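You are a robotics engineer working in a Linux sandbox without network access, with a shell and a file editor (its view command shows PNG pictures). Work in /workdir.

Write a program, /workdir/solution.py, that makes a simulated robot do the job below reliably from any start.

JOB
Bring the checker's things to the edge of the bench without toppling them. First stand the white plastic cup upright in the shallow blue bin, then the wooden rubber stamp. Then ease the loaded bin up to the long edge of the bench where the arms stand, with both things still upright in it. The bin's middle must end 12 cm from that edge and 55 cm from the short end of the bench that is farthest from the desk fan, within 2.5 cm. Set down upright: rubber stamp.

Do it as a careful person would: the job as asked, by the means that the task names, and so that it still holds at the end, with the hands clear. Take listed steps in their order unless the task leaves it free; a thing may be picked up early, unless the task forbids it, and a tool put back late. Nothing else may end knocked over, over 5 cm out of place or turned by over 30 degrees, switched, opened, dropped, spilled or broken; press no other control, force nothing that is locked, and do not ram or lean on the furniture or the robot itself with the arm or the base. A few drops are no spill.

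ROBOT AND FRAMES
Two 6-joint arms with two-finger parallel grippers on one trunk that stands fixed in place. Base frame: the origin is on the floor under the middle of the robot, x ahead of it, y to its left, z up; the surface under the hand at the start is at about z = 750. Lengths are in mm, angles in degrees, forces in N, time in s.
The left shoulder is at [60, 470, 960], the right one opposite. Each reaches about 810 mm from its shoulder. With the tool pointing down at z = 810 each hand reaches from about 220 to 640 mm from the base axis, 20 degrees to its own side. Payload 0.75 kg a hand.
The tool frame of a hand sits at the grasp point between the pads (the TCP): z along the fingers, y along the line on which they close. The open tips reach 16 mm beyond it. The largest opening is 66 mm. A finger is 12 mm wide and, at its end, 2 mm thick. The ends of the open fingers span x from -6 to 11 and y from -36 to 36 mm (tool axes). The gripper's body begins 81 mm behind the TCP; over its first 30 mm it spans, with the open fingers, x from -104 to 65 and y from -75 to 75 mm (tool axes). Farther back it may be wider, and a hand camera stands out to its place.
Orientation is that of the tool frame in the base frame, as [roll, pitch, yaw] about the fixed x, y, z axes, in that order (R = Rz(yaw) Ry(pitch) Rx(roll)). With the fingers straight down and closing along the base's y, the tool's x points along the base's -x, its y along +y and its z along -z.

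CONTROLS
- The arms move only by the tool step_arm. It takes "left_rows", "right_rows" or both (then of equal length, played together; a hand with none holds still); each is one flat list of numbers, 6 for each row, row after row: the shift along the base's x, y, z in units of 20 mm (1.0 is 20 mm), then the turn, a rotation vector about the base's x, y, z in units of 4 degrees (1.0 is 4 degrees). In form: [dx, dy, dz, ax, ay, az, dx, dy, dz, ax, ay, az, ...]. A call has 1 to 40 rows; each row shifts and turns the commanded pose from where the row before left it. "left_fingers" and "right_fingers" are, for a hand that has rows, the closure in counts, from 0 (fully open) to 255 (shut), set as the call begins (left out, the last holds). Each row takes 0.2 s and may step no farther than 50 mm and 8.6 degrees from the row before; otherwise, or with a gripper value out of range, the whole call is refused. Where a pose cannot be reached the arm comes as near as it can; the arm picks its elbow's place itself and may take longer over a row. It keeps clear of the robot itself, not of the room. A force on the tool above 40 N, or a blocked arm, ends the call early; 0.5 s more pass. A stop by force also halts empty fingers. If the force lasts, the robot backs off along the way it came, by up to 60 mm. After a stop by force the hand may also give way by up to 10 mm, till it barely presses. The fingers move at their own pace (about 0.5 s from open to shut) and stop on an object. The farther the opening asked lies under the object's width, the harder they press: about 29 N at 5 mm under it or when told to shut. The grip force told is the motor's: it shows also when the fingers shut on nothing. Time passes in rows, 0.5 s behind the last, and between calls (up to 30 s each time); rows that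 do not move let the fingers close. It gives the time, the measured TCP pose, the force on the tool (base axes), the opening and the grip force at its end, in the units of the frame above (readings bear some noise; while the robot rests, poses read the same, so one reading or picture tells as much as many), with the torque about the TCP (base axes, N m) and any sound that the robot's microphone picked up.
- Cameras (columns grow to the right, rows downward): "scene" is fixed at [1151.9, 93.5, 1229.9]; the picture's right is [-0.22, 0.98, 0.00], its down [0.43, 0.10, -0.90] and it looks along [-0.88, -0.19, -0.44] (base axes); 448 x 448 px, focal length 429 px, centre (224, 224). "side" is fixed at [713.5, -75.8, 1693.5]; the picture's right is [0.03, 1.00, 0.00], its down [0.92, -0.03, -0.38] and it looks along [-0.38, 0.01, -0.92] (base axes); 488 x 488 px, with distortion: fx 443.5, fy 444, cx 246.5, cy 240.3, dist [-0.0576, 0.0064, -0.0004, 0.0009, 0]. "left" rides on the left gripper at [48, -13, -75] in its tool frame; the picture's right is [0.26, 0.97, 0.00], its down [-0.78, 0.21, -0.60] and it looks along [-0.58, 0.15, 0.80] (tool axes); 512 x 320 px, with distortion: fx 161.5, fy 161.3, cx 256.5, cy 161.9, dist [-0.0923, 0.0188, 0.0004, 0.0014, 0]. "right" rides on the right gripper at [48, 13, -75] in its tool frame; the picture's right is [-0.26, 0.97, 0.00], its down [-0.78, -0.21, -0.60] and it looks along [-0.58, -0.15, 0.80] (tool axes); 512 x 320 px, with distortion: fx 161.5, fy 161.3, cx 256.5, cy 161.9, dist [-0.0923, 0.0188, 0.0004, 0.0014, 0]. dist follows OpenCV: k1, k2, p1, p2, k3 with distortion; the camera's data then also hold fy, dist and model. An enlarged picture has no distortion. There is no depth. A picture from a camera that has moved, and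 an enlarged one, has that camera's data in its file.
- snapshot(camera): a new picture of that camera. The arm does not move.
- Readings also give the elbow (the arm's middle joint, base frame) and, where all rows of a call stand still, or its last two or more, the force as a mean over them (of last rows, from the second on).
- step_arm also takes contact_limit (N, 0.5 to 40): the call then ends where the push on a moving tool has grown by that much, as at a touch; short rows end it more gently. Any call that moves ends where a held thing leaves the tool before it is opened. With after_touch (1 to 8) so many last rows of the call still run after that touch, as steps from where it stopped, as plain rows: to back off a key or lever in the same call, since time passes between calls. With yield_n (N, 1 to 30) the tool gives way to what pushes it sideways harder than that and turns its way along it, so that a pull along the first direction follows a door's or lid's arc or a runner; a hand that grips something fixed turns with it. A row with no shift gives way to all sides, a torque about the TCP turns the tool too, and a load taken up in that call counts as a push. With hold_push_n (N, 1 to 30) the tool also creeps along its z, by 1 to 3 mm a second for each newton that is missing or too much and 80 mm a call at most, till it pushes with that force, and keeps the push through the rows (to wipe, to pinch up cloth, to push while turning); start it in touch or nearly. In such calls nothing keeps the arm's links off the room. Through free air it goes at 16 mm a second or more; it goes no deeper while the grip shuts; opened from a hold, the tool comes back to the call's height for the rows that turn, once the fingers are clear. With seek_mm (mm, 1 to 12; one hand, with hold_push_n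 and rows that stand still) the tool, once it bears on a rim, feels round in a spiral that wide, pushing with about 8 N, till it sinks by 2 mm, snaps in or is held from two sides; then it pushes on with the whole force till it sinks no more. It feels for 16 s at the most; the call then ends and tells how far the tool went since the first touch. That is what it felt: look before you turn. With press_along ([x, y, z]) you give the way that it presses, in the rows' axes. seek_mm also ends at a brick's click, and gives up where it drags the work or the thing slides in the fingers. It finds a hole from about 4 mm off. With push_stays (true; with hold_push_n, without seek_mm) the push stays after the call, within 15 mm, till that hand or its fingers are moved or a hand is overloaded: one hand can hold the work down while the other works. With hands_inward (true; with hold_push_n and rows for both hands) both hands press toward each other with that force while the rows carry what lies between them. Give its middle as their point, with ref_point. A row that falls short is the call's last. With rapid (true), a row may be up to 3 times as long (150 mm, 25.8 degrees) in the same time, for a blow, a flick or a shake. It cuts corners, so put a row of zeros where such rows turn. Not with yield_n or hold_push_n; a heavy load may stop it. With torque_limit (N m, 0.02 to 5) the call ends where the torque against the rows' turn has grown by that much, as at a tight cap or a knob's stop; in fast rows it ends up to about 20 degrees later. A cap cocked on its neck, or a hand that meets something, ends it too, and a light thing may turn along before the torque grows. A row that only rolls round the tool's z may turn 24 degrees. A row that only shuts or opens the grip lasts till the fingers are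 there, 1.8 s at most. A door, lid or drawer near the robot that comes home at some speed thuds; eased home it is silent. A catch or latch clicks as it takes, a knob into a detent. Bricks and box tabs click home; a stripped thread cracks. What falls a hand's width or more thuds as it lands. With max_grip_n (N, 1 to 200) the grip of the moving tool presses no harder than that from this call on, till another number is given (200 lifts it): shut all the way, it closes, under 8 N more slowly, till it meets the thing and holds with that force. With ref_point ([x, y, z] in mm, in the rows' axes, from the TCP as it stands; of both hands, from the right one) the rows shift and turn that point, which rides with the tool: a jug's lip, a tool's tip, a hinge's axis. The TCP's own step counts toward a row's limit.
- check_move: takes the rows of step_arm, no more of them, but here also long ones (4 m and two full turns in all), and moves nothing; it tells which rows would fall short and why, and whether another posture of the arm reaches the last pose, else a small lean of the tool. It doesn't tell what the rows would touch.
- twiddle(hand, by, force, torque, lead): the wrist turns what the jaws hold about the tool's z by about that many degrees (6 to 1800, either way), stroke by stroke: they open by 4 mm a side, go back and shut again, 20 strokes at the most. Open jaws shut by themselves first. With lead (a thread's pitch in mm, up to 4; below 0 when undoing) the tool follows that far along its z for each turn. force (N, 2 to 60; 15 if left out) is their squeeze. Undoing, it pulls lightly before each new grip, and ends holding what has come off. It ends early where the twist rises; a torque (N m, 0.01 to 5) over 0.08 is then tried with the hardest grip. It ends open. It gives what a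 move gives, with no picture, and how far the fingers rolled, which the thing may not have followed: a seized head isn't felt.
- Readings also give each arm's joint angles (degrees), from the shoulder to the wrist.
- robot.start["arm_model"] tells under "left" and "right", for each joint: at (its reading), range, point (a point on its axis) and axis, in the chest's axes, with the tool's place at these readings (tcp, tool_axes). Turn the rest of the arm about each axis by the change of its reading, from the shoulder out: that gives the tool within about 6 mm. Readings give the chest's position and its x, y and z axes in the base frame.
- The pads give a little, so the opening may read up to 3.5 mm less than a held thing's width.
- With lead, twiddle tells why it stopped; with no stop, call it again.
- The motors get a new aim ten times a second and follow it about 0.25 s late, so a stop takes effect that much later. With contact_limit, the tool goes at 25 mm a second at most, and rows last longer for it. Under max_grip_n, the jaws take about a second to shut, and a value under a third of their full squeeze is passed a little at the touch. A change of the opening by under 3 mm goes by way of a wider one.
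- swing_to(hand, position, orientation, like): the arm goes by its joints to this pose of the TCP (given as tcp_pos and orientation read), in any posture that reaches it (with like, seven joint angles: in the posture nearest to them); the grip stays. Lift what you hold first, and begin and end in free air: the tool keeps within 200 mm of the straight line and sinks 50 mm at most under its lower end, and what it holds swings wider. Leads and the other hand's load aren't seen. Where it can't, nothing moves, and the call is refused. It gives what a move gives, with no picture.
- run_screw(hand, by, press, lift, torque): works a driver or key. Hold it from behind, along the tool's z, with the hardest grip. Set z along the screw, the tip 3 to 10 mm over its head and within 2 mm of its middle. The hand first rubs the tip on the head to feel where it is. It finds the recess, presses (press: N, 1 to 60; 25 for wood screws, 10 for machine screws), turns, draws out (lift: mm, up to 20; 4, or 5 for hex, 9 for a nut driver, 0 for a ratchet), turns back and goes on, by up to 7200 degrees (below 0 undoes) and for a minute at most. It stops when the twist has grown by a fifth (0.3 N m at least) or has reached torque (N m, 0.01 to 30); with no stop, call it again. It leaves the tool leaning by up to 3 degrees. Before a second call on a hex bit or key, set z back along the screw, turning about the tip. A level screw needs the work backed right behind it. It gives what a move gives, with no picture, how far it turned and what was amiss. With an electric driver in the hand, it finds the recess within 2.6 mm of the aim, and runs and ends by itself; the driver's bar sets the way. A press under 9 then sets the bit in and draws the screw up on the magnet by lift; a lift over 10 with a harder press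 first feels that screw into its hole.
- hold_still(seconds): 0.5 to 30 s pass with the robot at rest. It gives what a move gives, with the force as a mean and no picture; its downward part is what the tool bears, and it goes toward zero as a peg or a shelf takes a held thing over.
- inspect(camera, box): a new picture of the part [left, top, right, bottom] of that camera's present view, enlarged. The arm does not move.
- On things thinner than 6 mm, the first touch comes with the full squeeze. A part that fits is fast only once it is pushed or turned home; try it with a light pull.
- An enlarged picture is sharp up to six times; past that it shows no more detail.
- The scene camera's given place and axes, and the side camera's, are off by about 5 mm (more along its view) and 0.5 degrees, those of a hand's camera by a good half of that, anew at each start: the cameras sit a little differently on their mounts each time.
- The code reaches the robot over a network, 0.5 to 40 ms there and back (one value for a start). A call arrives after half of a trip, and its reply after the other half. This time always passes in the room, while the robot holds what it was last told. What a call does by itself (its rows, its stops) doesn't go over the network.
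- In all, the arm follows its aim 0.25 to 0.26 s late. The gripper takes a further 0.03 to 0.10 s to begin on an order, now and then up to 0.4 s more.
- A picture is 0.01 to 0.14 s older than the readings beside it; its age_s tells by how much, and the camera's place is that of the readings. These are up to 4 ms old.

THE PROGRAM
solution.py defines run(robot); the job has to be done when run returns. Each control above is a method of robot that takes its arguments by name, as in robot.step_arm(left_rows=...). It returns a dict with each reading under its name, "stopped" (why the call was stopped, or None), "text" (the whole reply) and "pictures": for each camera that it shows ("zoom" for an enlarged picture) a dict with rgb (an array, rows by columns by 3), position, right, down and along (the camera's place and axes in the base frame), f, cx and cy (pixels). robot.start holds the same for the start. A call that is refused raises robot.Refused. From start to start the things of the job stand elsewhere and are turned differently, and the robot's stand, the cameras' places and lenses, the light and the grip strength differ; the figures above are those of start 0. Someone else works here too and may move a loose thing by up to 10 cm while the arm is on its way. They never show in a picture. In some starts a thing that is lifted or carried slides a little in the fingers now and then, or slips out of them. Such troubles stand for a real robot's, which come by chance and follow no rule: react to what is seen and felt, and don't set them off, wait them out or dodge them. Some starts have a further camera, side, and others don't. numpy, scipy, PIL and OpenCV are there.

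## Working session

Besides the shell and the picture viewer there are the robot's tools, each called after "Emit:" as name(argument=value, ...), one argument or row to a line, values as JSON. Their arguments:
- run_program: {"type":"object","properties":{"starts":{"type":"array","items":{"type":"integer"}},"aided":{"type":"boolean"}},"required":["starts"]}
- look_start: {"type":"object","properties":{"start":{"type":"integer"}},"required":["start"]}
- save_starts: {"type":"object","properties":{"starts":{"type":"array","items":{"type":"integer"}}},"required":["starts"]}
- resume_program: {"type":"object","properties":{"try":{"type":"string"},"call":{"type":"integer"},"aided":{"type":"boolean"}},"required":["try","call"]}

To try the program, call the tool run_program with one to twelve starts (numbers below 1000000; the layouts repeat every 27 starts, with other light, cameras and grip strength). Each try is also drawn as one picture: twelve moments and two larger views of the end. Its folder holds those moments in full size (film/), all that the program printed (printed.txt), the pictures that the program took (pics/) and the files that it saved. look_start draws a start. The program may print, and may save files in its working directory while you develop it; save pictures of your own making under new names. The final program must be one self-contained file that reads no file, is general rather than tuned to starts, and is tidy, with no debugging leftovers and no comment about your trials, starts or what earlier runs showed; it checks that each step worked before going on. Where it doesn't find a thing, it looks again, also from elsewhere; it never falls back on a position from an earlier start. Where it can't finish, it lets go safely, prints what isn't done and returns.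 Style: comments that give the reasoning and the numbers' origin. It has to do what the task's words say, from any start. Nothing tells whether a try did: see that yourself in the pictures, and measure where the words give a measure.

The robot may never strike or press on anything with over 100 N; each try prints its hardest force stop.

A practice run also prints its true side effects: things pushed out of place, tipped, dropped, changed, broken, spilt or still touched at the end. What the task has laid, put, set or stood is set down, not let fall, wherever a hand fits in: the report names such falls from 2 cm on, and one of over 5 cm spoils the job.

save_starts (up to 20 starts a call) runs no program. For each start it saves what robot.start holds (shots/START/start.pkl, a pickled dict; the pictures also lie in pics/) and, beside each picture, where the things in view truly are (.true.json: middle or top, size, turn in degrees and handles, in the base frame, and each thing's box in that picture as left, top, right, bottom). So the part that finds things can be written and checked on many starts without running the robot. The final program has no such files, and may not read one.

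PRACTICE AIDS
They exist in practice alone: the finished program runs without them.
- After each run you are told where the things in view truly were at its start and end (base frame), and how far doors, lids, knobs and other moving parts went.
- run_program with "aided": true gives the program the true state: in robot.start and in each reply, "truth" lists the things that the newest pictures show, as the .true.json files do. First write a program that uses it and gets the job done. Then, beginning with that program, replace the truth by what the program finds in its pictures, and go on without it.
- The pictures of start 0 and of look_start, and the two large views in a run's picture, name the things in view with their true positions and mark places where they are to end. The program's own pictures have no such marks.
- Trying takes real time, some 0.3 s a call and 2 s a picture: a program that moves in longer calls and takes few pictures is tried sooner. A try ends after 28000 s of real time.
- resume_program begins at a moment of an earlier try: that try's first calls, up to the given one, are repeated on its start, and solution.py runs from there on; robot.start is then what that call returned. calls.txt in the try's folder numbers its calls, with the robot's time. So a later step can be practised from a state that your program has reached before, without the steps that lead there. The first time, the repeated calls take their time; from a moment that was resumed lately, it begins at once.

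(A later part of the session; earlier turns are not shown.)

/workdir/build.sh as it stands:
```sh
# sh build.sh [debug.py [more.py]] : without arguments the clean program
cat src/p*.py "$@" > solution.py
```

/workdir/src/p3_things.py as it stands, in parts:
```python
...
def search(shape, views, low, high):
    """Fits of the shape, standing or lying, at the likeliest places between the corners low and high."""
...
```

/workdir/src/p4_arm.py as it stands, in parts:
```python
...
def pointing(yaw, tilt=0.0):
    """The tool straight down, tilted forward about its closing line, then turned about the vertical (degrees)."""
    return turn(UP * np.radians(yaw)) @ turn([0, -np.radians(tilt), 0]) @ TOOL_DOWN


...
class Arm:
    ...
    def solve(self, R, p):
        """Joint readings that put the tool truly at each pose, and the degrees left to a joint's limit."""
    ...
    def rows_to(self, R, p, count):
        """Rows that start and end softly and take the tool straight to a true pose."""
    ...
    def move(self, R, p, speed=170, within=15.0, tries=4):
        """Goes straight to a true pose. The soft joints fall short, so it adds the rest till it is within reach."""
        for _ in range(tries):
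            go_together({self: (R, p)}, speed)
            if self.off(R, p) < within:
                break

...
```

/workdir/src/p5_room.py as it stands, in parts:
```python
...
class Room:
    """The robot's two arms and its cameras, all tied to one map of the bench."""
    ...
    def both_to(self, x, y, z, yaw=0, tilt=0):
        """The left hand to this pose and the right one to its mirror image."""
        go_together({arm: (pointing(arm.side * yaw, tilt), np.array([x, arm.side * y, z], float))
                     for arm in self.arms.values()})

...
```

```bash
cd /workdir && cat src/p7*.py
```

```text
# ---------------------------------------------------------------------------------------------------------------------
# Planning: which hand, which grip, which spot
# ---------------------------------------------------------------------------------------------------------------------

# Upper arm and forearm add up to 606 mm; at 597 the elbow is still bent by 20 degrees.
STRETCH = 597.0
# With the TCP this high the fingertips pass over 30 mm above a standing cup.
TRAVEL_Z = 900.0
# The deepest grip puts the fingertips 50 mm past the top of a thing; this far back they are clear of it.
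NEAR = 56.0
# The jaws' opening round a thing: 10 mm or more to either side of what they grip.
OPENING = {CUP: 36.0, STAMP: 52.0, BIN: 40.0}
# Carried this high, a thing passes 20 mm over the cup, the tallest thing about the bin.
CARRY = CUP_TOP + 20
# A thing that is stood up where it lies dips by 20 mm as it turns; this lift keeps it off the bench.
RIGHTING_LIFT = 35.0
# A grip comes out up to 3 mm off its plan, and must still do then.
SLACK = 3.0
TURNS = turn(np.outer(np.radians(np.arange(0, 360, 15)), UP))

# A pose of the tool. Costs are squared shares of what is comfortable, so that they can be added up.
Way = collections.namedtuple("Way", "cost arm R p")
# A place for a thing's foot, and the orientations it may have there: unless given, upright and turned any way.
Spot = collections.namedtuple("Spot", "cost p turns", defaults=[TURNS])


def box_points(*spans):
    """A grid of points, at most 13 mm apart, in the box with these spans in x, y and z."""
    return list(itertools.product(*(np.linspace(low, high, int((high - low) / 13) + 2) for low, high in spans)))


def gripper_points(arm, gap):
    """Points on the hand, in tool axes. The outer sizes are from the robot's data, the rest from pictures of it."""
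    points = []
    for z in np.arange(16, -70, -8):
        # Over its first 56 mm a finger's face widens from 12 to 50 mm, and its narrow back rises from 3 to 24 mm.
        swell = min((16 - z) / 56, 1)
        for half_width, y in ((6 + 19 * swell, gap / 2), (6 + 4 * swell, gap / 2 + 3 + 21 * swell)):
            points += itertools.product(np.linspace(-half_width, half_width, 5), (-y, y), [z])
    camera_y = arm.mount_p[1]
    rail = box_points((-25, 25), (-75, 75), (-82, -70))
    camera = box_points((45, 65), (camera_y - 10, camera_y + 10), (-85, -73))
    stalk = box_points((25, 45), (camera_y - 5, camera_y + 5), (-84, -78))
    bracket = box_points((-104, -50), (-25, 25), (-105, -81))
    motor = box_points((-30, 30), (-30, 30), (-140, -100))
    return np.array(points + rail + camera + stalk + bracket + motor)


def cup_radius(height):
    """The radius of the middle of the cup's wall, which is 1.6 mm thick."""
    return CUP_RADIUS - 0.8 - (CUP_TOP - height) * np.tan(CUP_TAPER)


def distance_to(thing, points):
    """Roughly how far each point is from the thing; the cup and the bin are hollow."""
    local = thing.local(points)
    if thing.shape is BIN:
        beyond = (np.abs(local[:, :2]) - BIN_SIZE / 2).max(1)
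        walls = np.maximum(np.abs(beyond + BIN_LIP / 2) - BIN_LIP / 2, local[:, 2] - BIN_TOP)
        return np.minimum(walls, np.maximum(beyond, local[:, 2] - BIN_FLOOR))
    if thing.shape is CUP:
        beyond = np.hypot(local[:, 0], local[:, 1]) - cup_radius(local[:, 2])
        return np.maximum(np.abs(beyond), np.abs(local[:, 2] - CUP_TOP / 2) - CUP_TOP / 2)
    return thing.outside_by(points)


def clearance(points, things):
    """The least distance of the points from the bench, the robot's table and the things."""
    # Nothing reaches higher than the cup, so higher points need not be tried.
    points = points[points[:, 2] < BENCH_Z + CARRY]
    gaps = [points[:, 2] - BENCH_Z, np.maximum(points[:, 0] - TABLE_X, points[:, 2] - TABLE_Z)]
    return np.min(gaps + [distance_to(thing, points) for thing in things], initial=np.inf)


def way_back(thing):
    """The direction in which the fingers leave a thing: out of the cup's mouth, else upward."""
    return thing.R[:, 2] if thing.shape is CUP else UP


def hover_over(p, lift=NEAR + 20, back=UP):
    """The place at travelling height from which the hand comes down to a grip."""
    return np.r_[(p + NEAR * back)[:2], max(p[2] + lift, TRAVEL_Z)]


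def choose(arm, options, gap, things, lift=NEAR + 20, back=UP, slack=0.0):
    """The cheapest option (cost, R, p) that the arm reaches, also from above, without touching the things.

    With slack, so many more mm of room and of reach must be left."""
    if not options:
        return None
    cost, R, p = map(np.array, zip(*options))
    above = np.array([hover_over(each, lift, back) for each in p])
    stretch = np.maximum(arm.stretch(R, p), arm.stretch(R, above))
    roll = wrapped(yaw_of(R) - arm.bearing(p))
    # A stretched arm sags, and a wrist rolled by over 150 degrees is at its limit.
    cost = cost + 3 * ramp(stretch, 540, STRETCH) ** 2 + (roll / np.radians(90)) ** 2
    hand = gripper_points(arm, gap)
    path = np.r_[np.outer(np.linspace(0, NEAR, 5), back), [NEAR * back + 20 * UP]]
    for k in np.argsort(cost):
        # 5 mm is twice the error of the taught arm; 8 degrees leave each joint room for corrections.
        if (stretch[k] < STRETCH - slack and abs(roll[k]) < np.radians(150)
                and clearance((hand @ R[k].T + p[k] + path[:, None]).reshape(-1, 3), things) > 5 + slack
                and arm.solve([R[k], R[k]], [p[k], above[k]])[1].min() > 8):
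            return Way(cost[k], arm, R[k], p[k])
    return None


def cheapest(ways):
    return min(filter(None, ways), key=lambda way: way.cost, default=None)


def grips_on(shape, lying):
    """Poses (cost, R, p) of the tool in the thing's frame. Tilting the tool lengthens its reach.

    A lying thing is taken aslant, so that the hand is above the bench both before and after it is stood up."""
    # Beyond 50 degrees the inner finger would foul the cup's mouth; beyond 110 the hand would meet the stamp's block.
    most = 110 if lying and shape is STAMP else 50
    for tilt in [*range(-most, -39, 10), *range(40, most + 1, 10)] if lying else range(0, most + 1, 10):
        R, cost = pointing(0, tilt), (tilt / 20) ** 2
        if shape is CUP:
            # The cup is wider than the jaws open, so they pinch its wall, 33 mm deep, with either finger inside.
            height = CUP_TOP + 17 * R[2, 2]
            for side in (1, -1):
                yield cost, turn([-side * CUP_TAPER, 0, 0]) @ R, np.array([0, side * cup_radius(height), height])
        elif lying:
            # The knob's middle is 15 mm over the bench, so the fingertips get only 7 mm past it.
            yield cost, R, KNOB_HEIGHT * UP - 9 * R[:, 2]
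        else:
            # Deep in the fingers and toward their upper edge, the knob can slide down by over 20 mm and stay held.
            yield cost, R, (KNOB_HEIGHT - 8) * UP + 13 * R[:, 2]
            # Shallower grips hold less surely, but reach farther and keep the hand higher over the bin's wall.
            yield cost + 3, R, (KNOB_HEIGHT - 8) * UP + 3 * R[:, 2]
            yield cost + 6, R, (KNOB_HEIGHT - 5) * UP - 2 * R[:, 2]


def plan_setting(arm, shape, R, p, spots, others, slack):
    """The best way to set a thing, held at (R, p) in its own frame, on one of the spots."""
    options = [(spot.cost, about @ R, spot.p + about @ p) for spot in spots for about in spot.turns]
    return choose(arm, options, OPENING[shape], others, CARRY, slack=slack)


def grips_toward(arms, shape, spots, others, slack=SLACK, lying=False):
    """The grips (ways in the thing's frame) with which a hand can stand the thing on one of the spots."""
    grips = []
    for arm, (cost, R, p) in itertools.product(arms, grips_on(shape, lying)):
        setting = plan_setting(arm, shape, R, p, spots, others, slack)
        if setting:
            grips.append(Way(cost + setting.cost, arm, R, p))
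    return grips


def plan_taking(thing, grips, others):
    """The best way to take the thing with one of the grips, turned about the thing's axis as suits the arm."""
    # The turns count from the way up, or the jaws might not close level on a lying thing.
    axes = thing.R @ turn(UP * np.arctan2(thing.R[2, 1], thing.R[2, 0]) * thing.lying) @ TURNS
    return cheapest(choose(arm, [(cost, about @ R, thing.p + about @ p) for about in axes],
                           OPENING[thing.shape], others, back=way_back(thing)) for cost, arm, R, p in grips)


def room_round(place, things):
    """The room between the things and a cup, the wider of the two, stood at the place."""
    ring = place + lathe([(34, 15), (34, 40)], 12)
    return min([distance_to(thing, ring).min() for thing in things], default=np.inf)


def free_in_bin(bin_, others, along=range(-88, 89, 22)):
    """Spots on the bin's floor, 15 mm or more from its walls, at these places along its length."""
    spots = []
    for offset in itertools.product(range(-40, 41, 20), along, [BIN_FLOOR]):
        place = bin_.placed(offset)
        room = room_round(place, [other for other in others if other is not bin_])
        if room > 20:
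            spots.append(Spot(2 * ramp(room, 60, 20), place))
    return spots


def spots_in_bin(arms, shape, things):
    """The stamp may stand on any free spot. The cup goes to the end away from the stamp, which need not then be
    carried over it, and each of its spots bears the cost of the stamp's way in."""
    bin_ = things[BIN]
    if shape is STAMP:
        return free_in_bin(bin_, [things[CUP]])
    end = np.copysign(88, (things[CUP].p - things[STAMP].p) @ bin_.R[:, 1])
    spots = []
    for spot in free_in_bin(bin_, [things[STAMP]], [end]):
        loaded = [bin_, Thing(CUP, np.eye(3), spot.p)]
        # Twice the slack, since the cup too will come out a little off; 20 is above the cost of any grip.
        grip = cheapest(grips_toward(arms, STAMP, free_in_bin(bin_, loaded), loaded, 2 * SLACK))
        spots.append(Spot(spot.cost + (grip.cost if grip else 20), spot.p))
    return spots


def plan_transfer(arms, thing, onward, others, lane_x):
    """How to take a standing thing, and the spots on the bench to stand it on first, if no onward grip can take it.

    Such relay spots lie in the bare lane along the near edge that the bin is to slide through."""
    direct = plan_taking(thing, onward, others)
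    # Gripping twice is worth it only if it spares the arm both its full stretch (3) and a tilt of 40 degrees (4).
    detour = 7
    if direct and direct.cost < cheapest(onward).cost + detour:
        return direct, None
    spots = []
    for x, y in itertools.product((lane_x - 20, lane_x + 30), range(-200, 201, 50)):
        place = np.array([x, y, BENCH_Z])
        if room_round(place, others) > 40:
            again = plan_taking(Thing(thing.shape, np.eye(3), place), onward, others)
            if again:
                spots.append(Spot(again.cost + detour, place))
    relay = plan_taking(thing, grips_toward(arms, thing.shape, spots, others), others)
    best = cheapest([direct, relay])
    if best is None:
        raise Trouble(f"no hand can bring the {thing.shape.name} to the bin")
    return best, None if best is direct else spots


def plan_righting(arms, thing, others):
    """How to take a lying thing so as to stand it up where it lies, if there is room, and the spots for that."""
    places = [np.r_[thing.middle[:2] + offset, BENCH_Z] for offset in itertools.product((-30, 0, 30), repeat=2)]
    # The bench begins some 50 mm beyond the robot's table, and the thing must stand well on it.
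    spots = [Spot(np.sum((place - thing.middle)[:2] ** 2) / 50 ** 2, place)
             for place in places if room_round(place, others) > 30 and place[0] > TABLE_X + 100]
    return plan_taking(thing, grips_toward(arms, thing.shape, spots, others, lying=True), others), spots


def plan_laying_clear(arms, thing, others, lane_x):
    """How to take a lying thing, best from straight above, and spots in the lane where it could then be stood up."""
    # The tool's lean from the vertical counts by its sine, which is 0.35 for 20 degrees.
    grips = [Way((R[2, 2] / 0.35) ** 2, arm, R, p) for arm in arms for _, R, p in grips_on(thing.shape, True)]
    way, spots = plan_taking(thing, grips, others), []
    places = [np.array([lane_x, way.arm.side * y, BENCH_Z]) for y in (200, 300, 400)] if way else []
    for place, about in itertools.product([each for each in places if room_round(each, others) > 40][:1], TURNS[::2]):
        turned = thing.moved(about, 0)
        laid = turned.moved(np.eye(3), place - np.r_[turned.middle[:2], turned.lowest])
        righting, _ = plan_righting(arms, laid, others)
        if righting:
            spots.append(Spot(righting.cost, laid.p, [laid.R]))
    return way if spots else None, spots


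def pinches_on(bin_, shift):
    """Poses (cost, R, p) that pinch the bin's rim. Best is to pull it by its leading wall, in line with its middle."""
    for k, sign in itertools.product((0, 1), (1, -1)):
        normal, along = sign * bin_.R[:, k], bin_.R[:, 1 - k]
        # 75 mm along a wall the fingers are still clear of the rounded corner.
        for offset, flip, tilt in itertools.product(range(-75, 76, 15), (1, -1), range(-20, 31, 10)):
            place = normal * (BIN_SIZE[k] - BIN_LIP) / 2 + along * offset
            lever = np.cross(place, unit(shift))[2]
            cost = (lever / 25) ** 2 + 6 * (place @ shift < 0) + (tilt / 20) ** 2
            if cost < 12:
                yaw = np.degrees(np.arctan2(*(flip * normal)[1::-1])) - 90
                # The rim is a band 15 mm high, and the pads cover all of it.
                yield cost, pointing(yaw, tilt), bin_.p + place + (BIN_TOP - 12) * UP


def plan_slide(arms, bin_, goal, things):
    """How to pinch the bin, and how far to slide it: first out from among the things behind, then along the edge."""
    shift = np.r_[goal - bin_.p[:2], 0]
    toward_robot = min((sign * bin_.R[:, k] for k in (0, 1) for sign in (1, -1)), key=lambda axis: axis[0])
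    if shift @ toward_robot > 40:
        shift = toward_robot * (shift @ toward_robot)
    # If no hand reaches all the way with ease, one goes part of it.
    plans = []
    for arm, share in itertools.product(arms, (1, 0.75, 0.5, 0.3)):
        options = [(cost + 12 * (1 - share), R, p) for cost, R, p in pinches_on(bin_, shift)
                   if arm.stretch(R, p + share * shift) < STRETCH]
        way = choose(arm, options, OPENING[BIN], things)
        if way:
            plans.append((way, share * shift))
    if not plans:
        raise Trouble("no hand can slide the bin")
    return min(plans, key=lambda plan: plan[0].cost)
```

```bash
cd /workdir && cat src/p8*.py
```

```text
# ---------------------------------------------------------------------------------------------------------------------
# The job
# ---------------------------------------------------------------------------------------------------------------------

# The part of the bench in which the hands can work.
WORK_LOW, WORK_HIGH = np.array([190.0, -650.0]), np.array([700.0, 650.0])
# A thing that is really there matches over 0.6 of its outline, a chance likeness about 0.4.
# Just where it is expected, at its last place or in the fingers, there is no room for chance and less will do.
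SEEN, SEEN_AS_EXPECTED = 0.5, 0.38
# What the opening reads on the cup's wall, the stamp's knob and the bin's rim; shut on nothing it reads 0.
GRIPPED = {CUP: (1.0, 12.0), STAMP: (12.0, 34.0), BIN: (3.0, 22.0)}
# A thing that has slid this far in the fingers has used up half of its hold.
SLID = 11.0
# An idle hand waits here, beside the work and out of the cameras' way.
PARK = np.array([310.0, 560.0, 1060.0])
# The job allows the bin 25 mm; most of that is kept for the error of the map.
GOAL_WITHIN, GOAL_ALLOWED = 7.0, 18.0

# A grip as it was made: the arm, the tool's pose, and the thing as it then stood.
Grip = collections.namedtuple("Grip", "arm R p found")


class Job:
    """Does, again and again, the first step that the pictures show as not yet done."""

    def __init__(self, robot):
        self.room = Room(robot)
        self.arms = list(self.room.arms.values())
        self.things = {}
        self.goal = None
        # Set by a trouble, till all things have been seen again.
        self.unsure = False
        # Grows whenever a grip turns out too tight, so that the next plan is another.
        self.slack = SLACK
        # While the fingers are on a thing: the grip, and the thing's pose in tool axes.
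        self.grip = self.held = None

    # Seeing

    def others(self, shape):
        return [thing for other, thing in self.things.items() if other is not shape]

    def locate(self, shape, views, anywhere=False):
        """Finds the thing in the views, near where it was or anywhere. Gives whether it did."""
        views, last = among(self.others(shape), views), self.things.get(shape)
        found = []
        if last:
            # Someone may move it by 100 mm, and it may fall over from there.
            found = [fit(last, views)] + search(shape, views, last.middle[:2] - 160, last.middle[:2] + 160)
        if anywhere:
            found += search(shape, views, WORK_LOW, WORK_HIGH)

        def doubt(thing):
            """Having tipped or gone far needs better evidence than having stayed."""
            tipped = thing.lying and not (last and last.lying)
            gone = np.linalg.norm(thing.middle - last.middle) if last else 0
            return 0.1 * tipped + np.interp(gone, (3, 10, 160, 400), (0, 0.04, 0.06, 0.12))

        best = max(found, key=lambda thing: thing.quality - doubt(thing), default=None)
        if best is None:
            return False
        stayed = last and np.linalg.norm(best.middle - last.middle) < 5
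        if best.quality < (SEEN_AS_EXPECTED if stayed else SEEN + min(doubt(best), 0.08)):
            return False
        if shape is BIN and last:
            self.shift_bin(best.p - last.p)
        self.things[shape] = best
        return True

    def shift_bin(self, shift):
        """Notes that the bin has moved, with what stands in it."""
        bin_ = self.things[BIN]
        for shape, thing in self.things.items():
            if over_bin(bin_, thing.middle) and thing.lowest < BENCH_Z + 15:
                self.things[shape] = thing.moved(np.eye(3), shift)

    def look_at(self, shape, arm):
        """Finds the thing anew. Gives how far it is from where it was last seen."""
        last = self.things[shape]
        # A thing that is just being moved shows at another place in each picture, so there are several tries.
        for _ in range(3):
            if self.locate(shape, self.room.pictures(arm)):
                return np.linalg.norm(self.things[shape].middle - last.middle)
        raise Trouble(f"the {shape.name} is not where it was")

    def look_over(self):
        """Finds all three things from above, from more and more viewpoints."""
        for arm in self.arms:
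            self.rise(arm)
        views = []
        for k, pose in enumerate(((370, 170, 1060), (470, 190, 1060), (380, 400, 1060), (520, 330, 1040, 0, 15))):
            views += self.room.from_both_hands(*pose) + self.room.pictures()
            missing = [shape.name for shape in (BIN, CUP, STAMP) if not self.locate(shape, views, anywhere=k > 1)]
            if not missing:
                return
        raise Trouble("not to be seen: " + ", ".join(missing))

    def get_bearings(self, height):
        """Maps the bench, and finds the things and the bin's goal on it."""
        views = self.room.survey(height)
        # Tilted back, the hand cameras see the bench's near edge.
        for y in (480, 150):
            views += self.room.from_both_hands(330, y, height - 20, 0, -20)
        self.things = {}
        self.locate(BIN, views, anywhere=True)
        if self.locate(CUP, views, anywhere=True):
            self.room.balance(views, lambda own: white_on(self.things[CUP], own))
        self.locate(STAMP, views, anywhere=True)
        self.goal = find_goal(views, side_without_fan(self.room))
        if len(self.things) < 3:
            self.look_over()

    def see_in_hand(self):
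        """Checks that the thing is still in the hand and finds how it has slid. Gives the pictures."""
        shape, views = self.held.shape, self.room.pictures(self.grip.arm)
        R, p = self.grip.arm.pose
        thing = self.things[shape] = self.held.moved(R, p)
        self.check_grip()
        # Between flat pads it can slide along them and swing about the closing line, and hardly any other way.
        shifts = [np.r_[axis, 0, 0, 0] for axis in (R * [4, 1, 5]).T]
        twists = np.radians([R[:, 0], 6 * R[:, 1], 4 * thing.R[:, 2]])
        give = np.r_[shifts, np.c_[np.cross(twists, thing.middle - p), twists]].T
        seen = among(self.others(shape), views)
        best = fit(thing, seen, (8, 5, 3, 3), give)
        # A longer slide is out of that fit's reach, so it is tried from lower and swung poses too.
        for drop, swing in itertools.product((0, 10, 20), np.radians((-12, 0, 12))):
            swung = turn(swing * R[:, 1])
            other = fit(thing.moved(swung, p - swung @ p - drop * UP), seen, (8, 5, 3, 3), give)
            if other.quality > best.quality + 0.05:
                best = other
        # Where it is too hidden to tell, the last pose stands.
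        if best.quality > SEEN_AS_EXPECTED:
            # Nothing slides upward, but the fit may creep that way, as the hand's camera looks along the thing.
            best = best.moved(np.eye(3), min(thing.middle[2] - best.middle[2], 0) * UP)
            self.things[shape], self.held = best, best.moved(*inverse(R, p))
        return views

    # Handling

    def rise(self, arm):
        R, p = arm.pose
        if p[2] < TRAVEL_Z - 10:
            arm.move(R, hover_over(p, 0), speed=120, tries=2)

    def park(self, arm):
        self.rise(arm)
        place = PARK * [1, arm.side, 1]
        if arm.off(pointing(0), place) > 40:
            arm.move(pointing(0), place, speed=220, tries=1)

    def holds(self):
        low, high = GRIPPED[self.held.shape]
        return low < self.grip.arm.gap < high

    def check_grip(self):
        if not self.holds():
            raise Trouble(f"the {self.held.shape.name} is not in the grip")

    def take(self, shape, way):
        """Grips the thing. Gives False, with nothing touched, if it was moved meanwhile."""
        _, arm, R, p = way
        for other in self.arms:
            if other is not arm:
                self.park(other)
        planned, back = self.things[shape], way_back(self.things[shape])
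        arm.fingers(OPENING[shape])
        arm.move(R, hover_over(p, back=back), within=5)
        # It goes down only to a thing that two looks show at the same place.
        for _ in range(6):
            if self.look_at(shape, arm) < 2.5:
                break
        # Errors within the jaws' room are taken up on the way; after larger ones the grip is planned anew.
        for distance, speed, within in ((NEAR, 100, 3), (0, 60, 2)):
            error = self.things[shape].middle - planned.middle
            if np.linalg.norm(error) > 15:
                self.rise(arm)
                return False
            arm.move(R, p + error + distance * back, speed, within)
            if self.look_at(shape, arm) > 6:
                self.withdraw(arm, back)
                return False
        p = p + self.things[shape].middle - planned.middle
        if arm.off(R, p) > 2.5:
            arm.move(R, p, speed=60, within=2)
        self.grip = Grip(arm, *arm.pose, self.things[shape])
        self.held = self.things[shape].moved(*inverse(*arm.pose))
        arm.fingers(0)
        self.check_grip()
        return True

    def withdraw(self, arm, back):
        R, p = arm.pose
        arm.move(R, p + NEAR * back, speed=60, tries=1)
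        arm.move(R, hover_over(p, back=back), speed=120, tries=1)

    def release(self):
        shape, arm = self.held.shape, self.grip.arm
        self.grip = self.held = None
        arm.fingers(OPENING[shape])
        self.withdraw(arm, way_back(self.things[shape]))

    def tool_for(self, target):
        """The pose of the tool that brings the held thing to the target's pose."""
        R = target.R @ self.held.R.T
        return R, target.p - R @ self.held.p

    def lift(self, height):
        """Lifts the gripped thing. If it slides far in the fingers, it is put back for a new grip: gives False."""
        arm, R, p, found = self.grip
        # The first 25 mm try the grip while a fall would do no harm.
        for rise, speed in ((25, 60), (height, 120)):
            arm.move(R, p + rise * UP, speed)
            self.see_in_hand()
            if np.linalg.norm(self.held.placed(found.local(p))) > SLID:
                self.put_back()
                return False
        return True

    def carry(self, spots, height):
        """Sets the lifted thing on the best of the spots."""
        shape, arm = self.held.shape, self.grip.arm
        # The spot is chosen anew as long as the bin turns out to have been moved.
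        for _ in range(5):
            bin_, others = self.things[BIN], self.others(shape)
            ways = (plan_setting(arm, shape, *inverse(self.held.R, self.held.p), spots, others, slack)
                    for slack in (SLACK, 0, -SLACK))
            way = next(filter(None, ways), None)
            if way is None:
                self.slack += SLACK
                raise Trouble(f"there is no way to set the {shape.name} down")
            target = self.held.moved(way.R, way.p)
            arm.move(way.R, way.p + height * UP, speed=150, within=6)
            if not self.locate(BIN, self.see_in_hand()):
                self.look_at(BIN, arm)
            if np.linalg.norm(self.things[BIN].p - bin_.p) < 5:
                self.set_down(target)
                return
            spots = spots_in_bin(self.arms, shape, self.things)
        raise Trouble("the bin does not come to rest")

    def set_down(self, target):
        """Lowers the held thing to the target's pose, and lets go only once it is seen or felt to be down."""
        shape, arm = target.shape, self.grip.arm
        # It stops 20 mm above the floor for a look.
        R, p = self.tool_for(target)
        arm.move(R, p + min(20, self.things[shape].lowest - target.lowest) * UP, speed=80, within=3, tries=3)
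        self.see_in_hand()
        # Each step aims 1 mm under the floor. What the hand falls short of that adds up: friction takes
        # the first 6 mm, and the rest is a push of about 1 N a mm. So 12 mm mean that the floor bears it.
        short = 0.0
        for _ in range(4):
            R, p = self.tool_for(target)
            arm.move(R, p - UP, speed=40, tries=1)
            short += arm.pose[1][2] - (p[2] - 1)
            self.see_in_hand()
            thing = self.things[shape]
            above = thing.lowest - target.lowest
            if short > 12 or (above < 3 and abs(thing.tilt - target.tilt) < 5):
                break
        if short > 8:
            # The push is taken back, or the hand would sink as it opens.
            R, p = arm.pose
            arm.move(R, p + (short - 6) * UP, speed=40, tries=1)
        # The pictures may miss a slide by some 15 mm; stopped higher up, it rests on something else.
        if above > 15:
            raise Trouble(f"the {shape.name} does not come down")
        self.things[shape] = target.moved(np.eye(3), (thing.middle - target.middle) * [1, 1, 0])
        self.release()
        self.look_at(shape, arm)

    def put_back(self):
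        """Sets the held thing down as it was found; from afar it comes back at carrying height."""
        arm, found = self.grip.arm, self.grip.found
        (R, p), (now_R, now_p) = self.tool_for(found), arm.pose
        if np.linalg.norm((now_p - p)[:2]) > 20:
            top = max(now_p[2], p[2] + CARRY)
            arm.move(now_R, np.r_[now_p[:2], top], speed=100)
            arm.move(R, np.r_[p[:2], top], speed=120, within=5)
        self.set_down(found)

    def let_go(self):
        """After a trouble: a thing that is still held is put back, and the hand opens and rises."""
        try:
            if self.grip and self.held.shape is not BIN:
                self.things[self.held.shape] = self.held.moved(*self.grip.arm.pose)
                # A stop also halts the fingers, so only shutting them again tells what they hold.
                self.grip.arm.fingers(0)
                if self.holds():
                    self.put_back()
        finally:
            if self.grip:
                self.release()

    # The steps

    def transfer(self, shape, way, spots, height):
        if self.take(shape, way) and self.lift(height):
            self.carry(spots, height)

    def bring_to_bin(self, shape):
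        """Takes the thing one stage further: up on its foot, to a relay spot or into the bin."""
        thing, others = self.things[shape], self.others(shape)
        if thing.lying:
            self.stand_up(shape)
            return
        in_bin = spots_in_bin(self.arms, shape, self.things)
        onward = grips_toward(self.arms, shape, in_bin, others, self.slack)
        if not onward:
            self.draw_bin_nearer()
            return
        way, relay = plan_transfer(self.arms, thing, onward, others, self.goal[0])
        self.transfer(shape, way, relay or in_bin, CARRY)

    def stand_up(self, shape):
        """Stands a fallen thing up where it lies. If there is no room for that, it is first laid in the open."""
        thing, others = self.things[shape], self.others(shape)
        (way, spots), height = plan_righting(self.arms, thing, others), RIGHTING_LIFT
        if way is None:
            (way, spots), height = plan_laying_clear(self.arms, thing, others, self.goal[0]), CARRY
        if way:
            self.transfer(shape, way, spots, height)
        elif over_bin(self.things[BIN], thing.middle):
            self.draw_bin_nearer()
        else:
            raise Trouble(f"no hand gets at the fallen {shape.name}")

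    def draw_bin_nearer(self):
        """For when no hand reaches far enough into the bin. It comes no nearer to the edge than its goal."""
        bin_ = self.things[BIN]
        nearer = bin_.moved(np.eye(3), np.array([-60.0, 0, 0]))
        outside = [each.middle for each in self.others(BIN) if not over_bin(bin_, each.middle)]
        # 70 mm is the cup's radius and room for a finger.
        if nearer.p[0] < self.goal[0] or any(over_bin(nearer, middle, 70) for middle in outside):
            raise Trouble("no hand reaches into the bin")
        self.slide_bin(nearer.p[:2])

    def slide_bin(self, goal):
        """Pinches the bin's rim and slides it over the cloth, slowly enough that nothing in it rocks."""
        way, shift = plan_slide(self.arms, self.things[BIN], goal, list(self.things.values()))
        if not self.take(BIN, way):
            return
        arm, R, p, _ = self.grip
        # In legs of 45 mm the soft arm stays on the line; 1 mm of lift keeps it from leaning on the rim.
        legs = int(np.linalg.norm(shift) / 45) + 1
        for leg in range(1, legs + 1):
            before = arm.pose[1]
            arm.move(R, p + shift * leg / legs + UP, speed=50, within=4 if leg == legs else 15)
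            self.shift_bin((arm.pose[1] - before) * [1, 1, 0])
            self.check_grip()
        self.release()
        self.look_over()

    def stands_in_bin(self, shape):
        if shape not in self.things or BIN not in self.things:
            return False
        thing = self.things[shape]
        return (thing.tilt < 10 and thing.lowest < BENCH_Z + 15
                and over_bin(self.things[BIN], thing.p, -BIN_LIP - 10))

    def bin_within(self, distance):
        if self.goal is None or BIN not in self.things:
            return False
        return np.linalg.norm(self.things[BIN].p[:2] - self.goal) < distance

    def work(self):
        """Five rounds would do; the rest are for relays, moved things and second tries."""
        troubles = 0
        for _ in range(30):
            try:
                if self.goal is None:
                    # Each new survey is made from another height.
                    self.get_bearings(1080 + 30 * (troubles % 3))
                elif self.unsure:
                    self.let_go()
                    self.look_over()
                elif not self.stands_in_bin(CUP):
                    self.bring_to_bin(CUP)
                elif not self.stands_in_bin(STAMP):
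                    self.bring_to_bin(STAMP)
                elif not self.bin_within(GOAL_WITHIN):
                    self.slide_bin(self.goal)
                else:
                    return
                self.unsure = False
            except Trouble as trouble:
                print("Looking again:", trouble)
                troubles, self.unsure = troubles + 1, True
                if troubles == 8:
                    return

    def finish(self):
        """Clears the hands and tells how the job stands."""
        try:
            self.let_go()
            for arm in self.arms:
                self.park(arm)
        except Trouble as trouble:
            print("The hands may not be clear:", trouble)
        undone = [f"the {each.name} does not stand in the bin" for each in (CUP, STAMP) if not self.stands_in_bin(each)]
        if not self.bin_within(GOAL_ALLOWED):
            undone.append("the bin is not at its place")
        if self.unsure:
            undone.append("the end state could not be checked")
        print("Not done: " + "; ".join(undone) if undone else "Done: cup and stamp stand in the bin at its place.")


def run(robot):
    job = Job(robot)
    try:
        job.work()
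    except Exception as fault:
        # Even an unforeseen fault must end with the hands clear and a report.
        print("Stopped by a fault:", repr(fault))
        job.unsure = True
    job.finish()
```

```bash
cd /workdir && ls runs | tr '\n' ' ' ; echo; grep -n -A40 "way cost" runs/019_start102/log.txt | sed -n 55,140p
```

```text
002_start1 004_start0 005_start0 005_start15 005_start19 005_start6 006_start12 006_start14 006_start2 006_start21 006_start4 006_start5 008_start0 008_start10 008_start13 008_start6 009_start11 009_start12 009_start14 009_start2 009_start3 009_start4 009_start5 009_start7 009_start8 009_start9 010_start12 010_start15 010_start16 010_start17 010_start7 010_start9 011_start18 011_start20 011_start22 011_start23 011_start24 011_start25 011_start26 011_start28 011_start46 011_start48 012_start19 013_start31 013_start32 013_start36 013_start39 013_start46 013_start47 014_start19 015_start29 015_start31 015_start35 015_start36 015_start39 016_start54 016_start55 016_start57 016_start70 017_start61 017_start63 017_start67 017_start76 018_start10 018_start13 018_start18 018_start19 018_start25 018_start26 019_start100 019_start101 019_start102 019_start103 019_start104 019_start105 019_start106 019_start107 019_start108 019_start109 019_start110 019_start111 
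72- 190   held [26.4  0.4 67. ] [-18.6   0.  -54.2] gap 27.9 slid 1.18 low 763.56
73- 192  move left [226.8 207.8 942. ] [ 2.  -2.9 -1. ] [-0.2  0.2 -0. ]
74- 193  reg left [ 0.4 -0.1  0.2] [ 0.1  0.  -0.1]
75- 196 look 18 hand stamp [227.6 207.  869.1] tilt 1.5 yaw 149.6 q 0.81;
76- 196   held [26.9 -0.1 66.8] [-18.4   0.2 -54.3] gap 27.9 slid 1.96 low 868.63
77- 196 lift True
78- 200  move left [524.1 117.7 945.9] [ 0.2 -3.2  3.1] [ 0.6 -1.3 -0.2]
79- 201  reg left [ 0.4  0.8 -0.7] [-0.1  0.   0. ]
80- 203 look 19 hand stamp [523.5 118.2 876.6] tilt 2.1 yaw -165.2 q 0.65;
81- 203   held [26.5  0.5 67. ] [-18.1  -0.  -54.4] gap 27.9 slid 1.92 low 875.63
82- 203 look 20 ok bin [559.9  31.8 750. ] tilt 0.0 yaw -0.1 q 0.73;
83- 209  move left [524.  117.5 845.9] [-0.1  1.  -2.7] [0.2 0.1 0.1]
84- 210  reg left [-0.4 -0.6  1.1] [-0.1  0.1 -0.1]
85- 214 look 21 hand stamp [519.5 120.8 772. ] tilt 1.8 yaw -165.2 q 0.80;
86- 214   held [27.1  0.6 66.8] [-19.4  -0.1 -53.9] gap 27.9 slid 0.9 low 771.31
87- 216  move left [523.1 118.  825. ] [ 3.2 -1.4  7.1] [-0.3 -0.4  0.2]
88- 217  reg left [ 0.2  0.  -0.2] [-0.   0.  -0.1]
89- 219 look 22 hand stamp [524.8 118.2 759.8] tilt 1.2 yaw -164.6 q 0.80;
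90- 219   held [27.1  0.8 66.8] [-19.4  -0.2 -53.9] gap 27.9 slid 0.77 low 759.59
91- 221  move left [523. 118. 825.] [ 1.7 -0.6  1.3] [-0.3 -0.4 -0.3]
92- 222  reg left [ 0.7  0.2 -0.2] [ 0.   0.1 -0. ]
93- 223 look 23 hand stamp [522.6 119.4 754. ] tilt 1.1 yaw -165.4 q 0.78;
94- 223   held [27.8  0.8 66.5] [-19.8  -0.2 -53.7] gap 27.9 slid 0.97 low 754.01
95- 225  move left [525.  117.5 828.5] [-0.6  0.2 -3. ] [-0.   0.1  0. ]
96- 228  move left [522.9 118.8 879.2] [ -4.    4.2 -24.5] [1.7 1.9 0.2]
```

```bash
cd /workdir && for d in runs/*_start21 runs/*_start48 runs/*_start75; do echo == $d; ls $d | tr '\n' ' '; echo; grep -n "way \|take" $d/log.txt 2>/dev/null | head -20; done
```

```text
== runs/006_start21
calls.txt film film.png printed.txt solution.py views.pkl 
== runs/011_start48
calls.txt film film.png log.txt look01.pkl look02.pkl look03.pkl look04.pkl look05.pkl look06.pkl look07.pkl look08.pkl look09.pkl look10.pkl look11.pkl look12.pkl look13.pkl look14.pkl look15.pkl look16.pkl look17.pkl look18.pkl look19.pkl look20.pkl look21.pkl look22.pkl look23.pkl look24.pkl look25.pkl look26.pkl look27.pkl look28.pkl look29.pkl look30.pkl look31.pkl look32.pkl look33.pkl look34.pkl look35.pkl look36.pkl look37.pkl look38.pkl look39.pkl look40.pkl look41.pkl pics printed.txt solution.py 
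18:  89 way cost 2.4 right [ 393.8 -205.9  838. ] yaw 44 tilt 30 
25: 107 take False 36.0 0.1
26: 107 way cost 2.4 right [ 405.6 -288.1  838. ] yaw 21 tilt 30 
36: 126 take True 4.1 33.0
67: 187 way cost 1.3 left [225.1 210.2 807.3] yaw -31 tilt 20 
81: 221 take True 28.4 33.1
121: 288 take True 12.6 33.2
146: 338 take True 12.4 33.3
== runs/*_start75
ls: cannot access 'runs/*_start75': No such file or directory
```

```bash
cd /workdir && sed -n 50,72p runs/019_start102/log.txt; echo; sed -n 66,84p runs/011_start48/log.txt; cat runs/019_start102/calls.txt | sed -n 95,135p | cut -c1-220
```

```text
 139 look 12 hand cup [521.6 -58.  753.6] tilt 1.5 yaw -14.8 q 0.75;
 139   held [ 40.7 -27.9  77.5] [-25.6  -3.2 -51.2] gap 4.1 slid 2.23 low 753.39
 142  move right [502.  -31.5 895. ] [ -4.2  -4.7 -31.6] [-2.1  2.2 -0.3]
 144  move right [502.  -31.5 915. ] [2.6 1.9 0.6] [-0.   0.3  0. ]
 145  reg right [0.5 0.3 0.3] [ 0.  -0.   0.1]
 148 look 13 ok cup [526.8 -61.7 754. ] tilt 0.0 yaw 3.4 q 0.88;
 149 way cost 1.3 left [226.7 208.  791.8] yaw -76 tilt 20 
 152  move right [ 310. -560. 1060.] [ 3.8  3.8 27.8] [ 0.5 -2.5 -0. ]
 156  move left [226.7 208.  900. ] [-0.  -1.1  1.1] [-0.2 -0.2 -0.1]
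 158  reg left [ 0.8  1.4 -0.7] [ 0.1  0.2 -0.3]
 161 look 14 ok stamp [226.5 210.8 750. ] tilt 0.0 yaw 150.7 q 0.76;
 163  move left [227.6 206.5 847.8] [-0.7  0.4 -0.6] [-0.2  0.2  0.2]
 164  reg left [ 0.2  0.2 -0.4] [ 0.1  0.2 -0.1]
 170 look 15 ok stamp [226.6 210.4 750. ] tilt 0.0 yaw 150.5 q 0.79;
 173  move left [227.7 206.1 791.8] [-0.4  0.8 31.3] [-0.   0.1  0.2]
 174  reg left [ 0.4  0.4 -0.2] [ 0.1  0.2 -0.1]
 180 look 16 ok stamp [227. 210. 750.] tilt 0.0 yaw 150.2 q 0.79;
 183  move left [228.1 205.7 791.8] [-1.3  2.1 30.2] [0.1 0.3 0.2]
 184 take True 27.9 28.8
 186  move left [226.8 207.8 847. ] [ -4.5   5.2 -11.2] [ 1.6  1.2 -0.2]
 187  reg left [0.1 0.1 0.3] [-0.1  0.   0. ]
 190 look 17 hand stamp [220.4 217.  764.2] tilt 1.4 yaw 149.9 q 0.79;
 190   held [26.4  0.4 67. ] [-18.6   0.  -54.2] gap 27.9 slid 1.18 low 763.56

 187 look 16 ok cup [489.6 -81.  754. ] tilt 0.0 yaw 0.3 q 0.84;
 187 way cost 1.3 left [225.1 210.2 807.3] yaw -31 tilt 20 
 191  move right [ 310. -560. 1060.] [ 3.   2.7 28.2] [ 0.2 -2.6  0.1]
 196  move left [225.1 210.2 900. ] [-0.8 -0.5  0.2] [ 0.3 -0.  -0. ]
 196  reg left [-0.2 -3.8  1.5] [ 0.3 -0.1 -0. ]
 199 look 17 ok stamp [225.9 209.7 750. ] tilt 0.0 yaw 148.5 q 0.80;
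 200  reg left [-0.  -0.4  0.2] [-0. -0. -0.]
 203 look 18 ok stamp [225.8 209.8 750. ] tilt 0.0 yaw 148.9 q 0.80;
 206  move left [227.3 209.  843.3] [ 1.  -1.1  0.2] [-0.4 -0.2  0.2]
 207  reg left [-0.5  0.1 -0.1] [-0. -0.  0.]
 209 look 19 ok stamp [225.6 210.3 750. ] tilt 0.0 yaw 149.1 q 0.81;
 213  move left [227.1 209.4 807.3] [-1.   1.5  8.6] [ 0.7  0.2 -0. ]
 214  reg left [-0.2 -0.2 -0.1] [ 0.1  0.  -0. ]
 216 look 20 ok stamp [225.1 210.4 750. ] tilt 0.0 yaw 148.3 q 0.83;
 219  move left [226.6 209.5 807.3] [-0.7  0.3  8.5] [ 0.3  0.2 -0.1]
 221 take True 28.4 33.1
 222  move left [225.8 210.4 840. ] [ -3.9   6.3 -10.2] [1.4 0.8 0.5]
 223  reg left [ 0.3 -0.8  1.2] [0.2 0.4 0. ]
 225 look 21 hand stamp [219.9 218.5 765.7] tilt 1.8 yaw 149.0 q 0.79;
95 117.2 s step_arm
96 118.0 s step_arm
97 118.7 s step_arm
98 119.4 s step_arm
99 121.0 s step_arm
100 122.9 s step_arm
101 123.0 s snapshot
102 123.1 s snapshot
103 123.2 s snapshot
104 125.9 s step_arm
105 125.9 s snapshot
106 126.1 s snapshot
107 126.2 s snapshot
108 130.0 s step_arm
109 130.0 s snapshot
110 130.3 s snapshot
111 130.3 s snapshot
112 133.5 s step_arm
113 134.6 s step_arm
114 135.7 s step_arm
115 135.8 s snapshot
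116 135.9 s snapshot
117 136.0 s snapshot
118 138.2 s step_arm
119 138.2 s snapshot
120 138.4 s snapshot
121 138.5 s snapshot
122 140.2 s step_arm
123 140.3 s snapshot
124 140.4 s snapshot
125 140.5 s snapshot
126 141.8 s step_arm
127 143.4 s step_arm
128 145.7 s step_arm
129 147.4 s step_arm
130 147.4 s snapshot
131 147.6 s snapshot
132 147.7 s snapshot
133 150.1 s step_arm
134 153.5 s step_arm
135 154.6 s step_arm
```

```bash
cd /workdir && cat > x_probe.py <<'EOF'

def run(robot):
    room = Room(robot)
    arm = room.arms['left']
    for yaw,tilt in ((-76,20),(-31,20),(0,0),(0,20),(-76,0)):
        R = pointing(yaw,tilt)
        arm.move(R, np.array([227.,207,900]), within=5)
        rows = np.tile([0,0,-0.5,0,0,0],(13,1))
        r = robot.check_move(left_rows=rows.ravel().tolist())
        print(yaw,tilt,arm.readings['left_tcp_pos'],{k:v for k,v in r.items() if k!='pictures'})
EOF
sh build.sh x_probe.py; grep -n "check_move" -r --include=*.py . | grep -v solution | head
```

```text
./x_probe.py:9:        r = robot.check_move(left_rows=rows.ravel().tolist())
```

Emit:
run_program(
  starts=[102],
)

```text
start 102: the program ran to its end; ended at 19 s after 12 calls; force stops 0; side effects: none; picture: runs/020_start102/film.png
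truly, at the start (base frame, mm): reject cup middle [417.0, -233.0, 800.0], turned -141.0 degrees; shallow blue bin top [558.0, 27.0, 754.0], turned 180.0 degrees; rubber stamp middle [223.0, 208.0, 788.0], turned 151.0 degrees; shallow bin middle [558.0, 27.0, 789.0], turned 180.0 degrees; bare bench strip top [320.0, -100.0, 750.0], turned 90.0 degrees; dial middle [505.0, 250.0, 798.0], turned to 0.0 degrees (shut 0.0, open 355.0); clockwork timer middle [505.0, 250.0, 767.0], turned -110.0 degrees; batch card middle [520.0, 390.0, 751.0], turned 94.0 degrees
truly, at the end (base frame, mm): reject cup middle [417.0, -233.0, 800.0], turned -141.0 degrees; shallow blue bin top [558.0, 27.0, 754.0], turned 180.0 degrees; rubber stamp middle [223.0, 208.0, 788.0], turned 151.0 degrees; shallow bin middle [558.0, 27.0, 789.0], turned 180.0 degrees; bare bench strip top [320.0, -100.0, 750.0], turned 90.0 degrees; dial middle [505.0, 250.0, 798.0], turned to 0.0 degrees (shut 0.0, open 355.0); clockwork timer middle [505.0, 250.0, 767.0], turned -110.0 degrees; batch card middle [520.0, 390.0, 751.0], turned 94.0 degrees
truly, parts that move: dial turns from 0 (shut) to 355 (open) degrees: 0 at the start, 0 to 0 on the way, 0 at the end
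-76 20 [225.5, 208.7, 900.4] {'stopped': None, 'text': "left hand would fall short: row 9, 10, 11, 12, 13 (row 9: the arm would meet the robot's body; short by 10.0 mm and 0.0 degrees; no clear posture reaches the last pose from here; it does with the tool turned by [-7.0, 27.0, -11.0] degrees about the base axes)", 'left hand would fall short': "row 9, 10, 11, 12, 13 (row 9: the arm would meet the robot's body; short by 10.0 mm and 0.0 degrees; no clear posture reaches the last pose from here; it does with the tool turned by [-7.0, 27.0, -11.0] degrees about the base axes)"}
-31 20 [226.7, 210.1, 901.8] {'stopped': None, 'text': "left hand would fall short: row 10, 11, 12, 13 (row 10: the arm would meet the robot's body; short by 10.0 mm and 0.0 degrees; no clear posture reaches the last pose from here; it does with the tool turned by [-6.0, 28.0, -8.0] degrees about the base axes)", 'left hand would fall short': "row 10, 11, 12, 13 (row 10: the arm would meet the robot's body; short by 10.0 mm and 0.0 degrees; no clear posture reaches the last pose from here; it does with the tool turned by [-6.0, 28.0, -8.0] degrees about the base axes)"}
0 0 [226.5, 205.9, 900.4] {'stopped': None, 'text': 'every row is in reach', 'every row is in reach': ''}
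0 20 [226.8, 206.4, 900.4] {'stopped': None, 'text': "left hand would fall short: row 13 (row 13: the arm would meet the robot's body; short by 10.0 mm and 0.0 degrees; no clear posture reaches the last pose from here; it does with the tool turned by [-10.0, 11.0, -4.0] degrees about the base axes)", 'left hand would fall short': "row 13 (row 13: the arm would meet the robot's body; short by 10.0 mm and 0.0 degrees; no clear posture reaches the last pose from here; it does with the tool turned by [-10.0, 11.0, -4.0] degrees about the base axes)"}
-76 0 [228.0, 205.1, 902.8] {'stopped': None, 'text': "left hand would fall short: row 9, 10, 11, 12, 13 (row 9: the arm would meet the robot's body; short by 5.0 mm and 0.0 degrees; no clear posture reaches the last pose from here; it does with the tool turned by [-3.0, 15.0, 0.0] degrees about the base axes)", 'left hand would fall short': "row 9, 10, 11, 12, 13 (row 9: the arm would meet the robot's body; short by 5.0 mm and 0.0 degrees; no clear posture reaches the last pose from here; it does with the tool turned by [-3.0, 15.0, 0.0] degrees about the base axes)"}
```

```bash
cd /workdir && cat > x_probe.py <<'EOF'

def run(robot):
    import re, pickle
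    room = Room(robot)
    out=[]
    for name in ('left','right'):
      arm = room.arms[name]
      room.both_to(300,300,1000)
      for y in ((100,250,420) if name=='left' else (250,)):
       for x in (215,240,270):
        for yaw,tilt in itertools.product((-90,-60,-30,0,30,60,90),(0,20,40)):
            R = pointing(yaw,tilt); p=np.array([x,arm.side*y,935.])
            if arm.solve(R,p)[1][0]<5: continue
            rows = np.r_[arm.rows_to(R,p,4), np.tile([0,0,-0.25,0,0,0],(36,1))]
            t = robot.check_move(**{name+'_rows':rows.ravel().tolist()})['text']
            m=re.search(r'\(row (\d+): ([^;]*);',t)
            out.append((name,x,arm.side*y,yaw,tilt,935-5*(int(m.group(1))-5) if m else None,m.group(2) if m else t))
    pickle.dump(out,open('probe.pkl','wb'))
EOF
sh build.sh x_probe.py
```

```text
(no output)
```

Emit:
run_program(
  starts=[102],
)

```text
start 102: the program ran to its end; ended at 12 s after 254 calls; force stops 0; side effects: none; picture: runs/021_start102/film.png
truly, at the start (base frame, mm): reject cup middle [417.0, -233.0, 800.0], turned -141.0 degrees; shallow blue bin top [558.0, 27.0, 754.0], turned 180.0 degrees; rubber stamp middle [223.0, 208.0, 788.0], turned 151.0 degrees; shallow bin middle [558.0, 27.0, 789.0], turned 180.0 degrees; bare bench strip top [320.0, -100.0, 750.0], turned 90.0 degrees; dial middle [505.0, 250.0, 798.0], turned to 0.0 degrees (shut 0.0, open 355.0); clockwork timer middle [505.0, 250.0, 767.0], turned -110.0 degrees; batch card middle [520.0, 390.0, 751.0], turned 94.0 degrees
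truly, at the end (base frame, mm): reject cup middle [417.0, -233.0, 800.0], turned -141.0 degrees; shallow blue bin top [558.0, 27.0, 754.0], turned 180.0 degrees; rubber stamp middle [223.0, 208.0, 788.0], turned 151.0 degrees; shallow bin middle [558.0, 27.0, 789.0], turned 180.0 degrees; bare bench strip top [320.0, -100.0, 750.0], turned 90.0 degrees; dial middle [505.0, 250.0, 798.0], turned to 0.0 degrees (shut 0.0, open 355.0); clockwork timer middle [505.0, 250.0, 767.0], turned -110.0 degrees; nozzle cap middle [585.0, -365.0, 838.0], turned 65.0 degrees; batch card middle [520.0, 390.0, 751.0], turned 94.0 degrees; fresh glue bottle middle [585.0, -365.0, 798.0], turned 65.0 degrees; nozzle cap middle [650.0, -420.0, 838.0], turned 115.0 degrees; ink pad middle [545.0, 535.0, 758.0], turned 90.0 degrees; fresh glue bottle middle [650.0, -420.0, 798.0], turned 115.0 degrees
truly, parts that move: dial turns from 0 (shut) to 355 (open) degrees: 0 at the start, 0 to 0 on the way, 0 at the end
```

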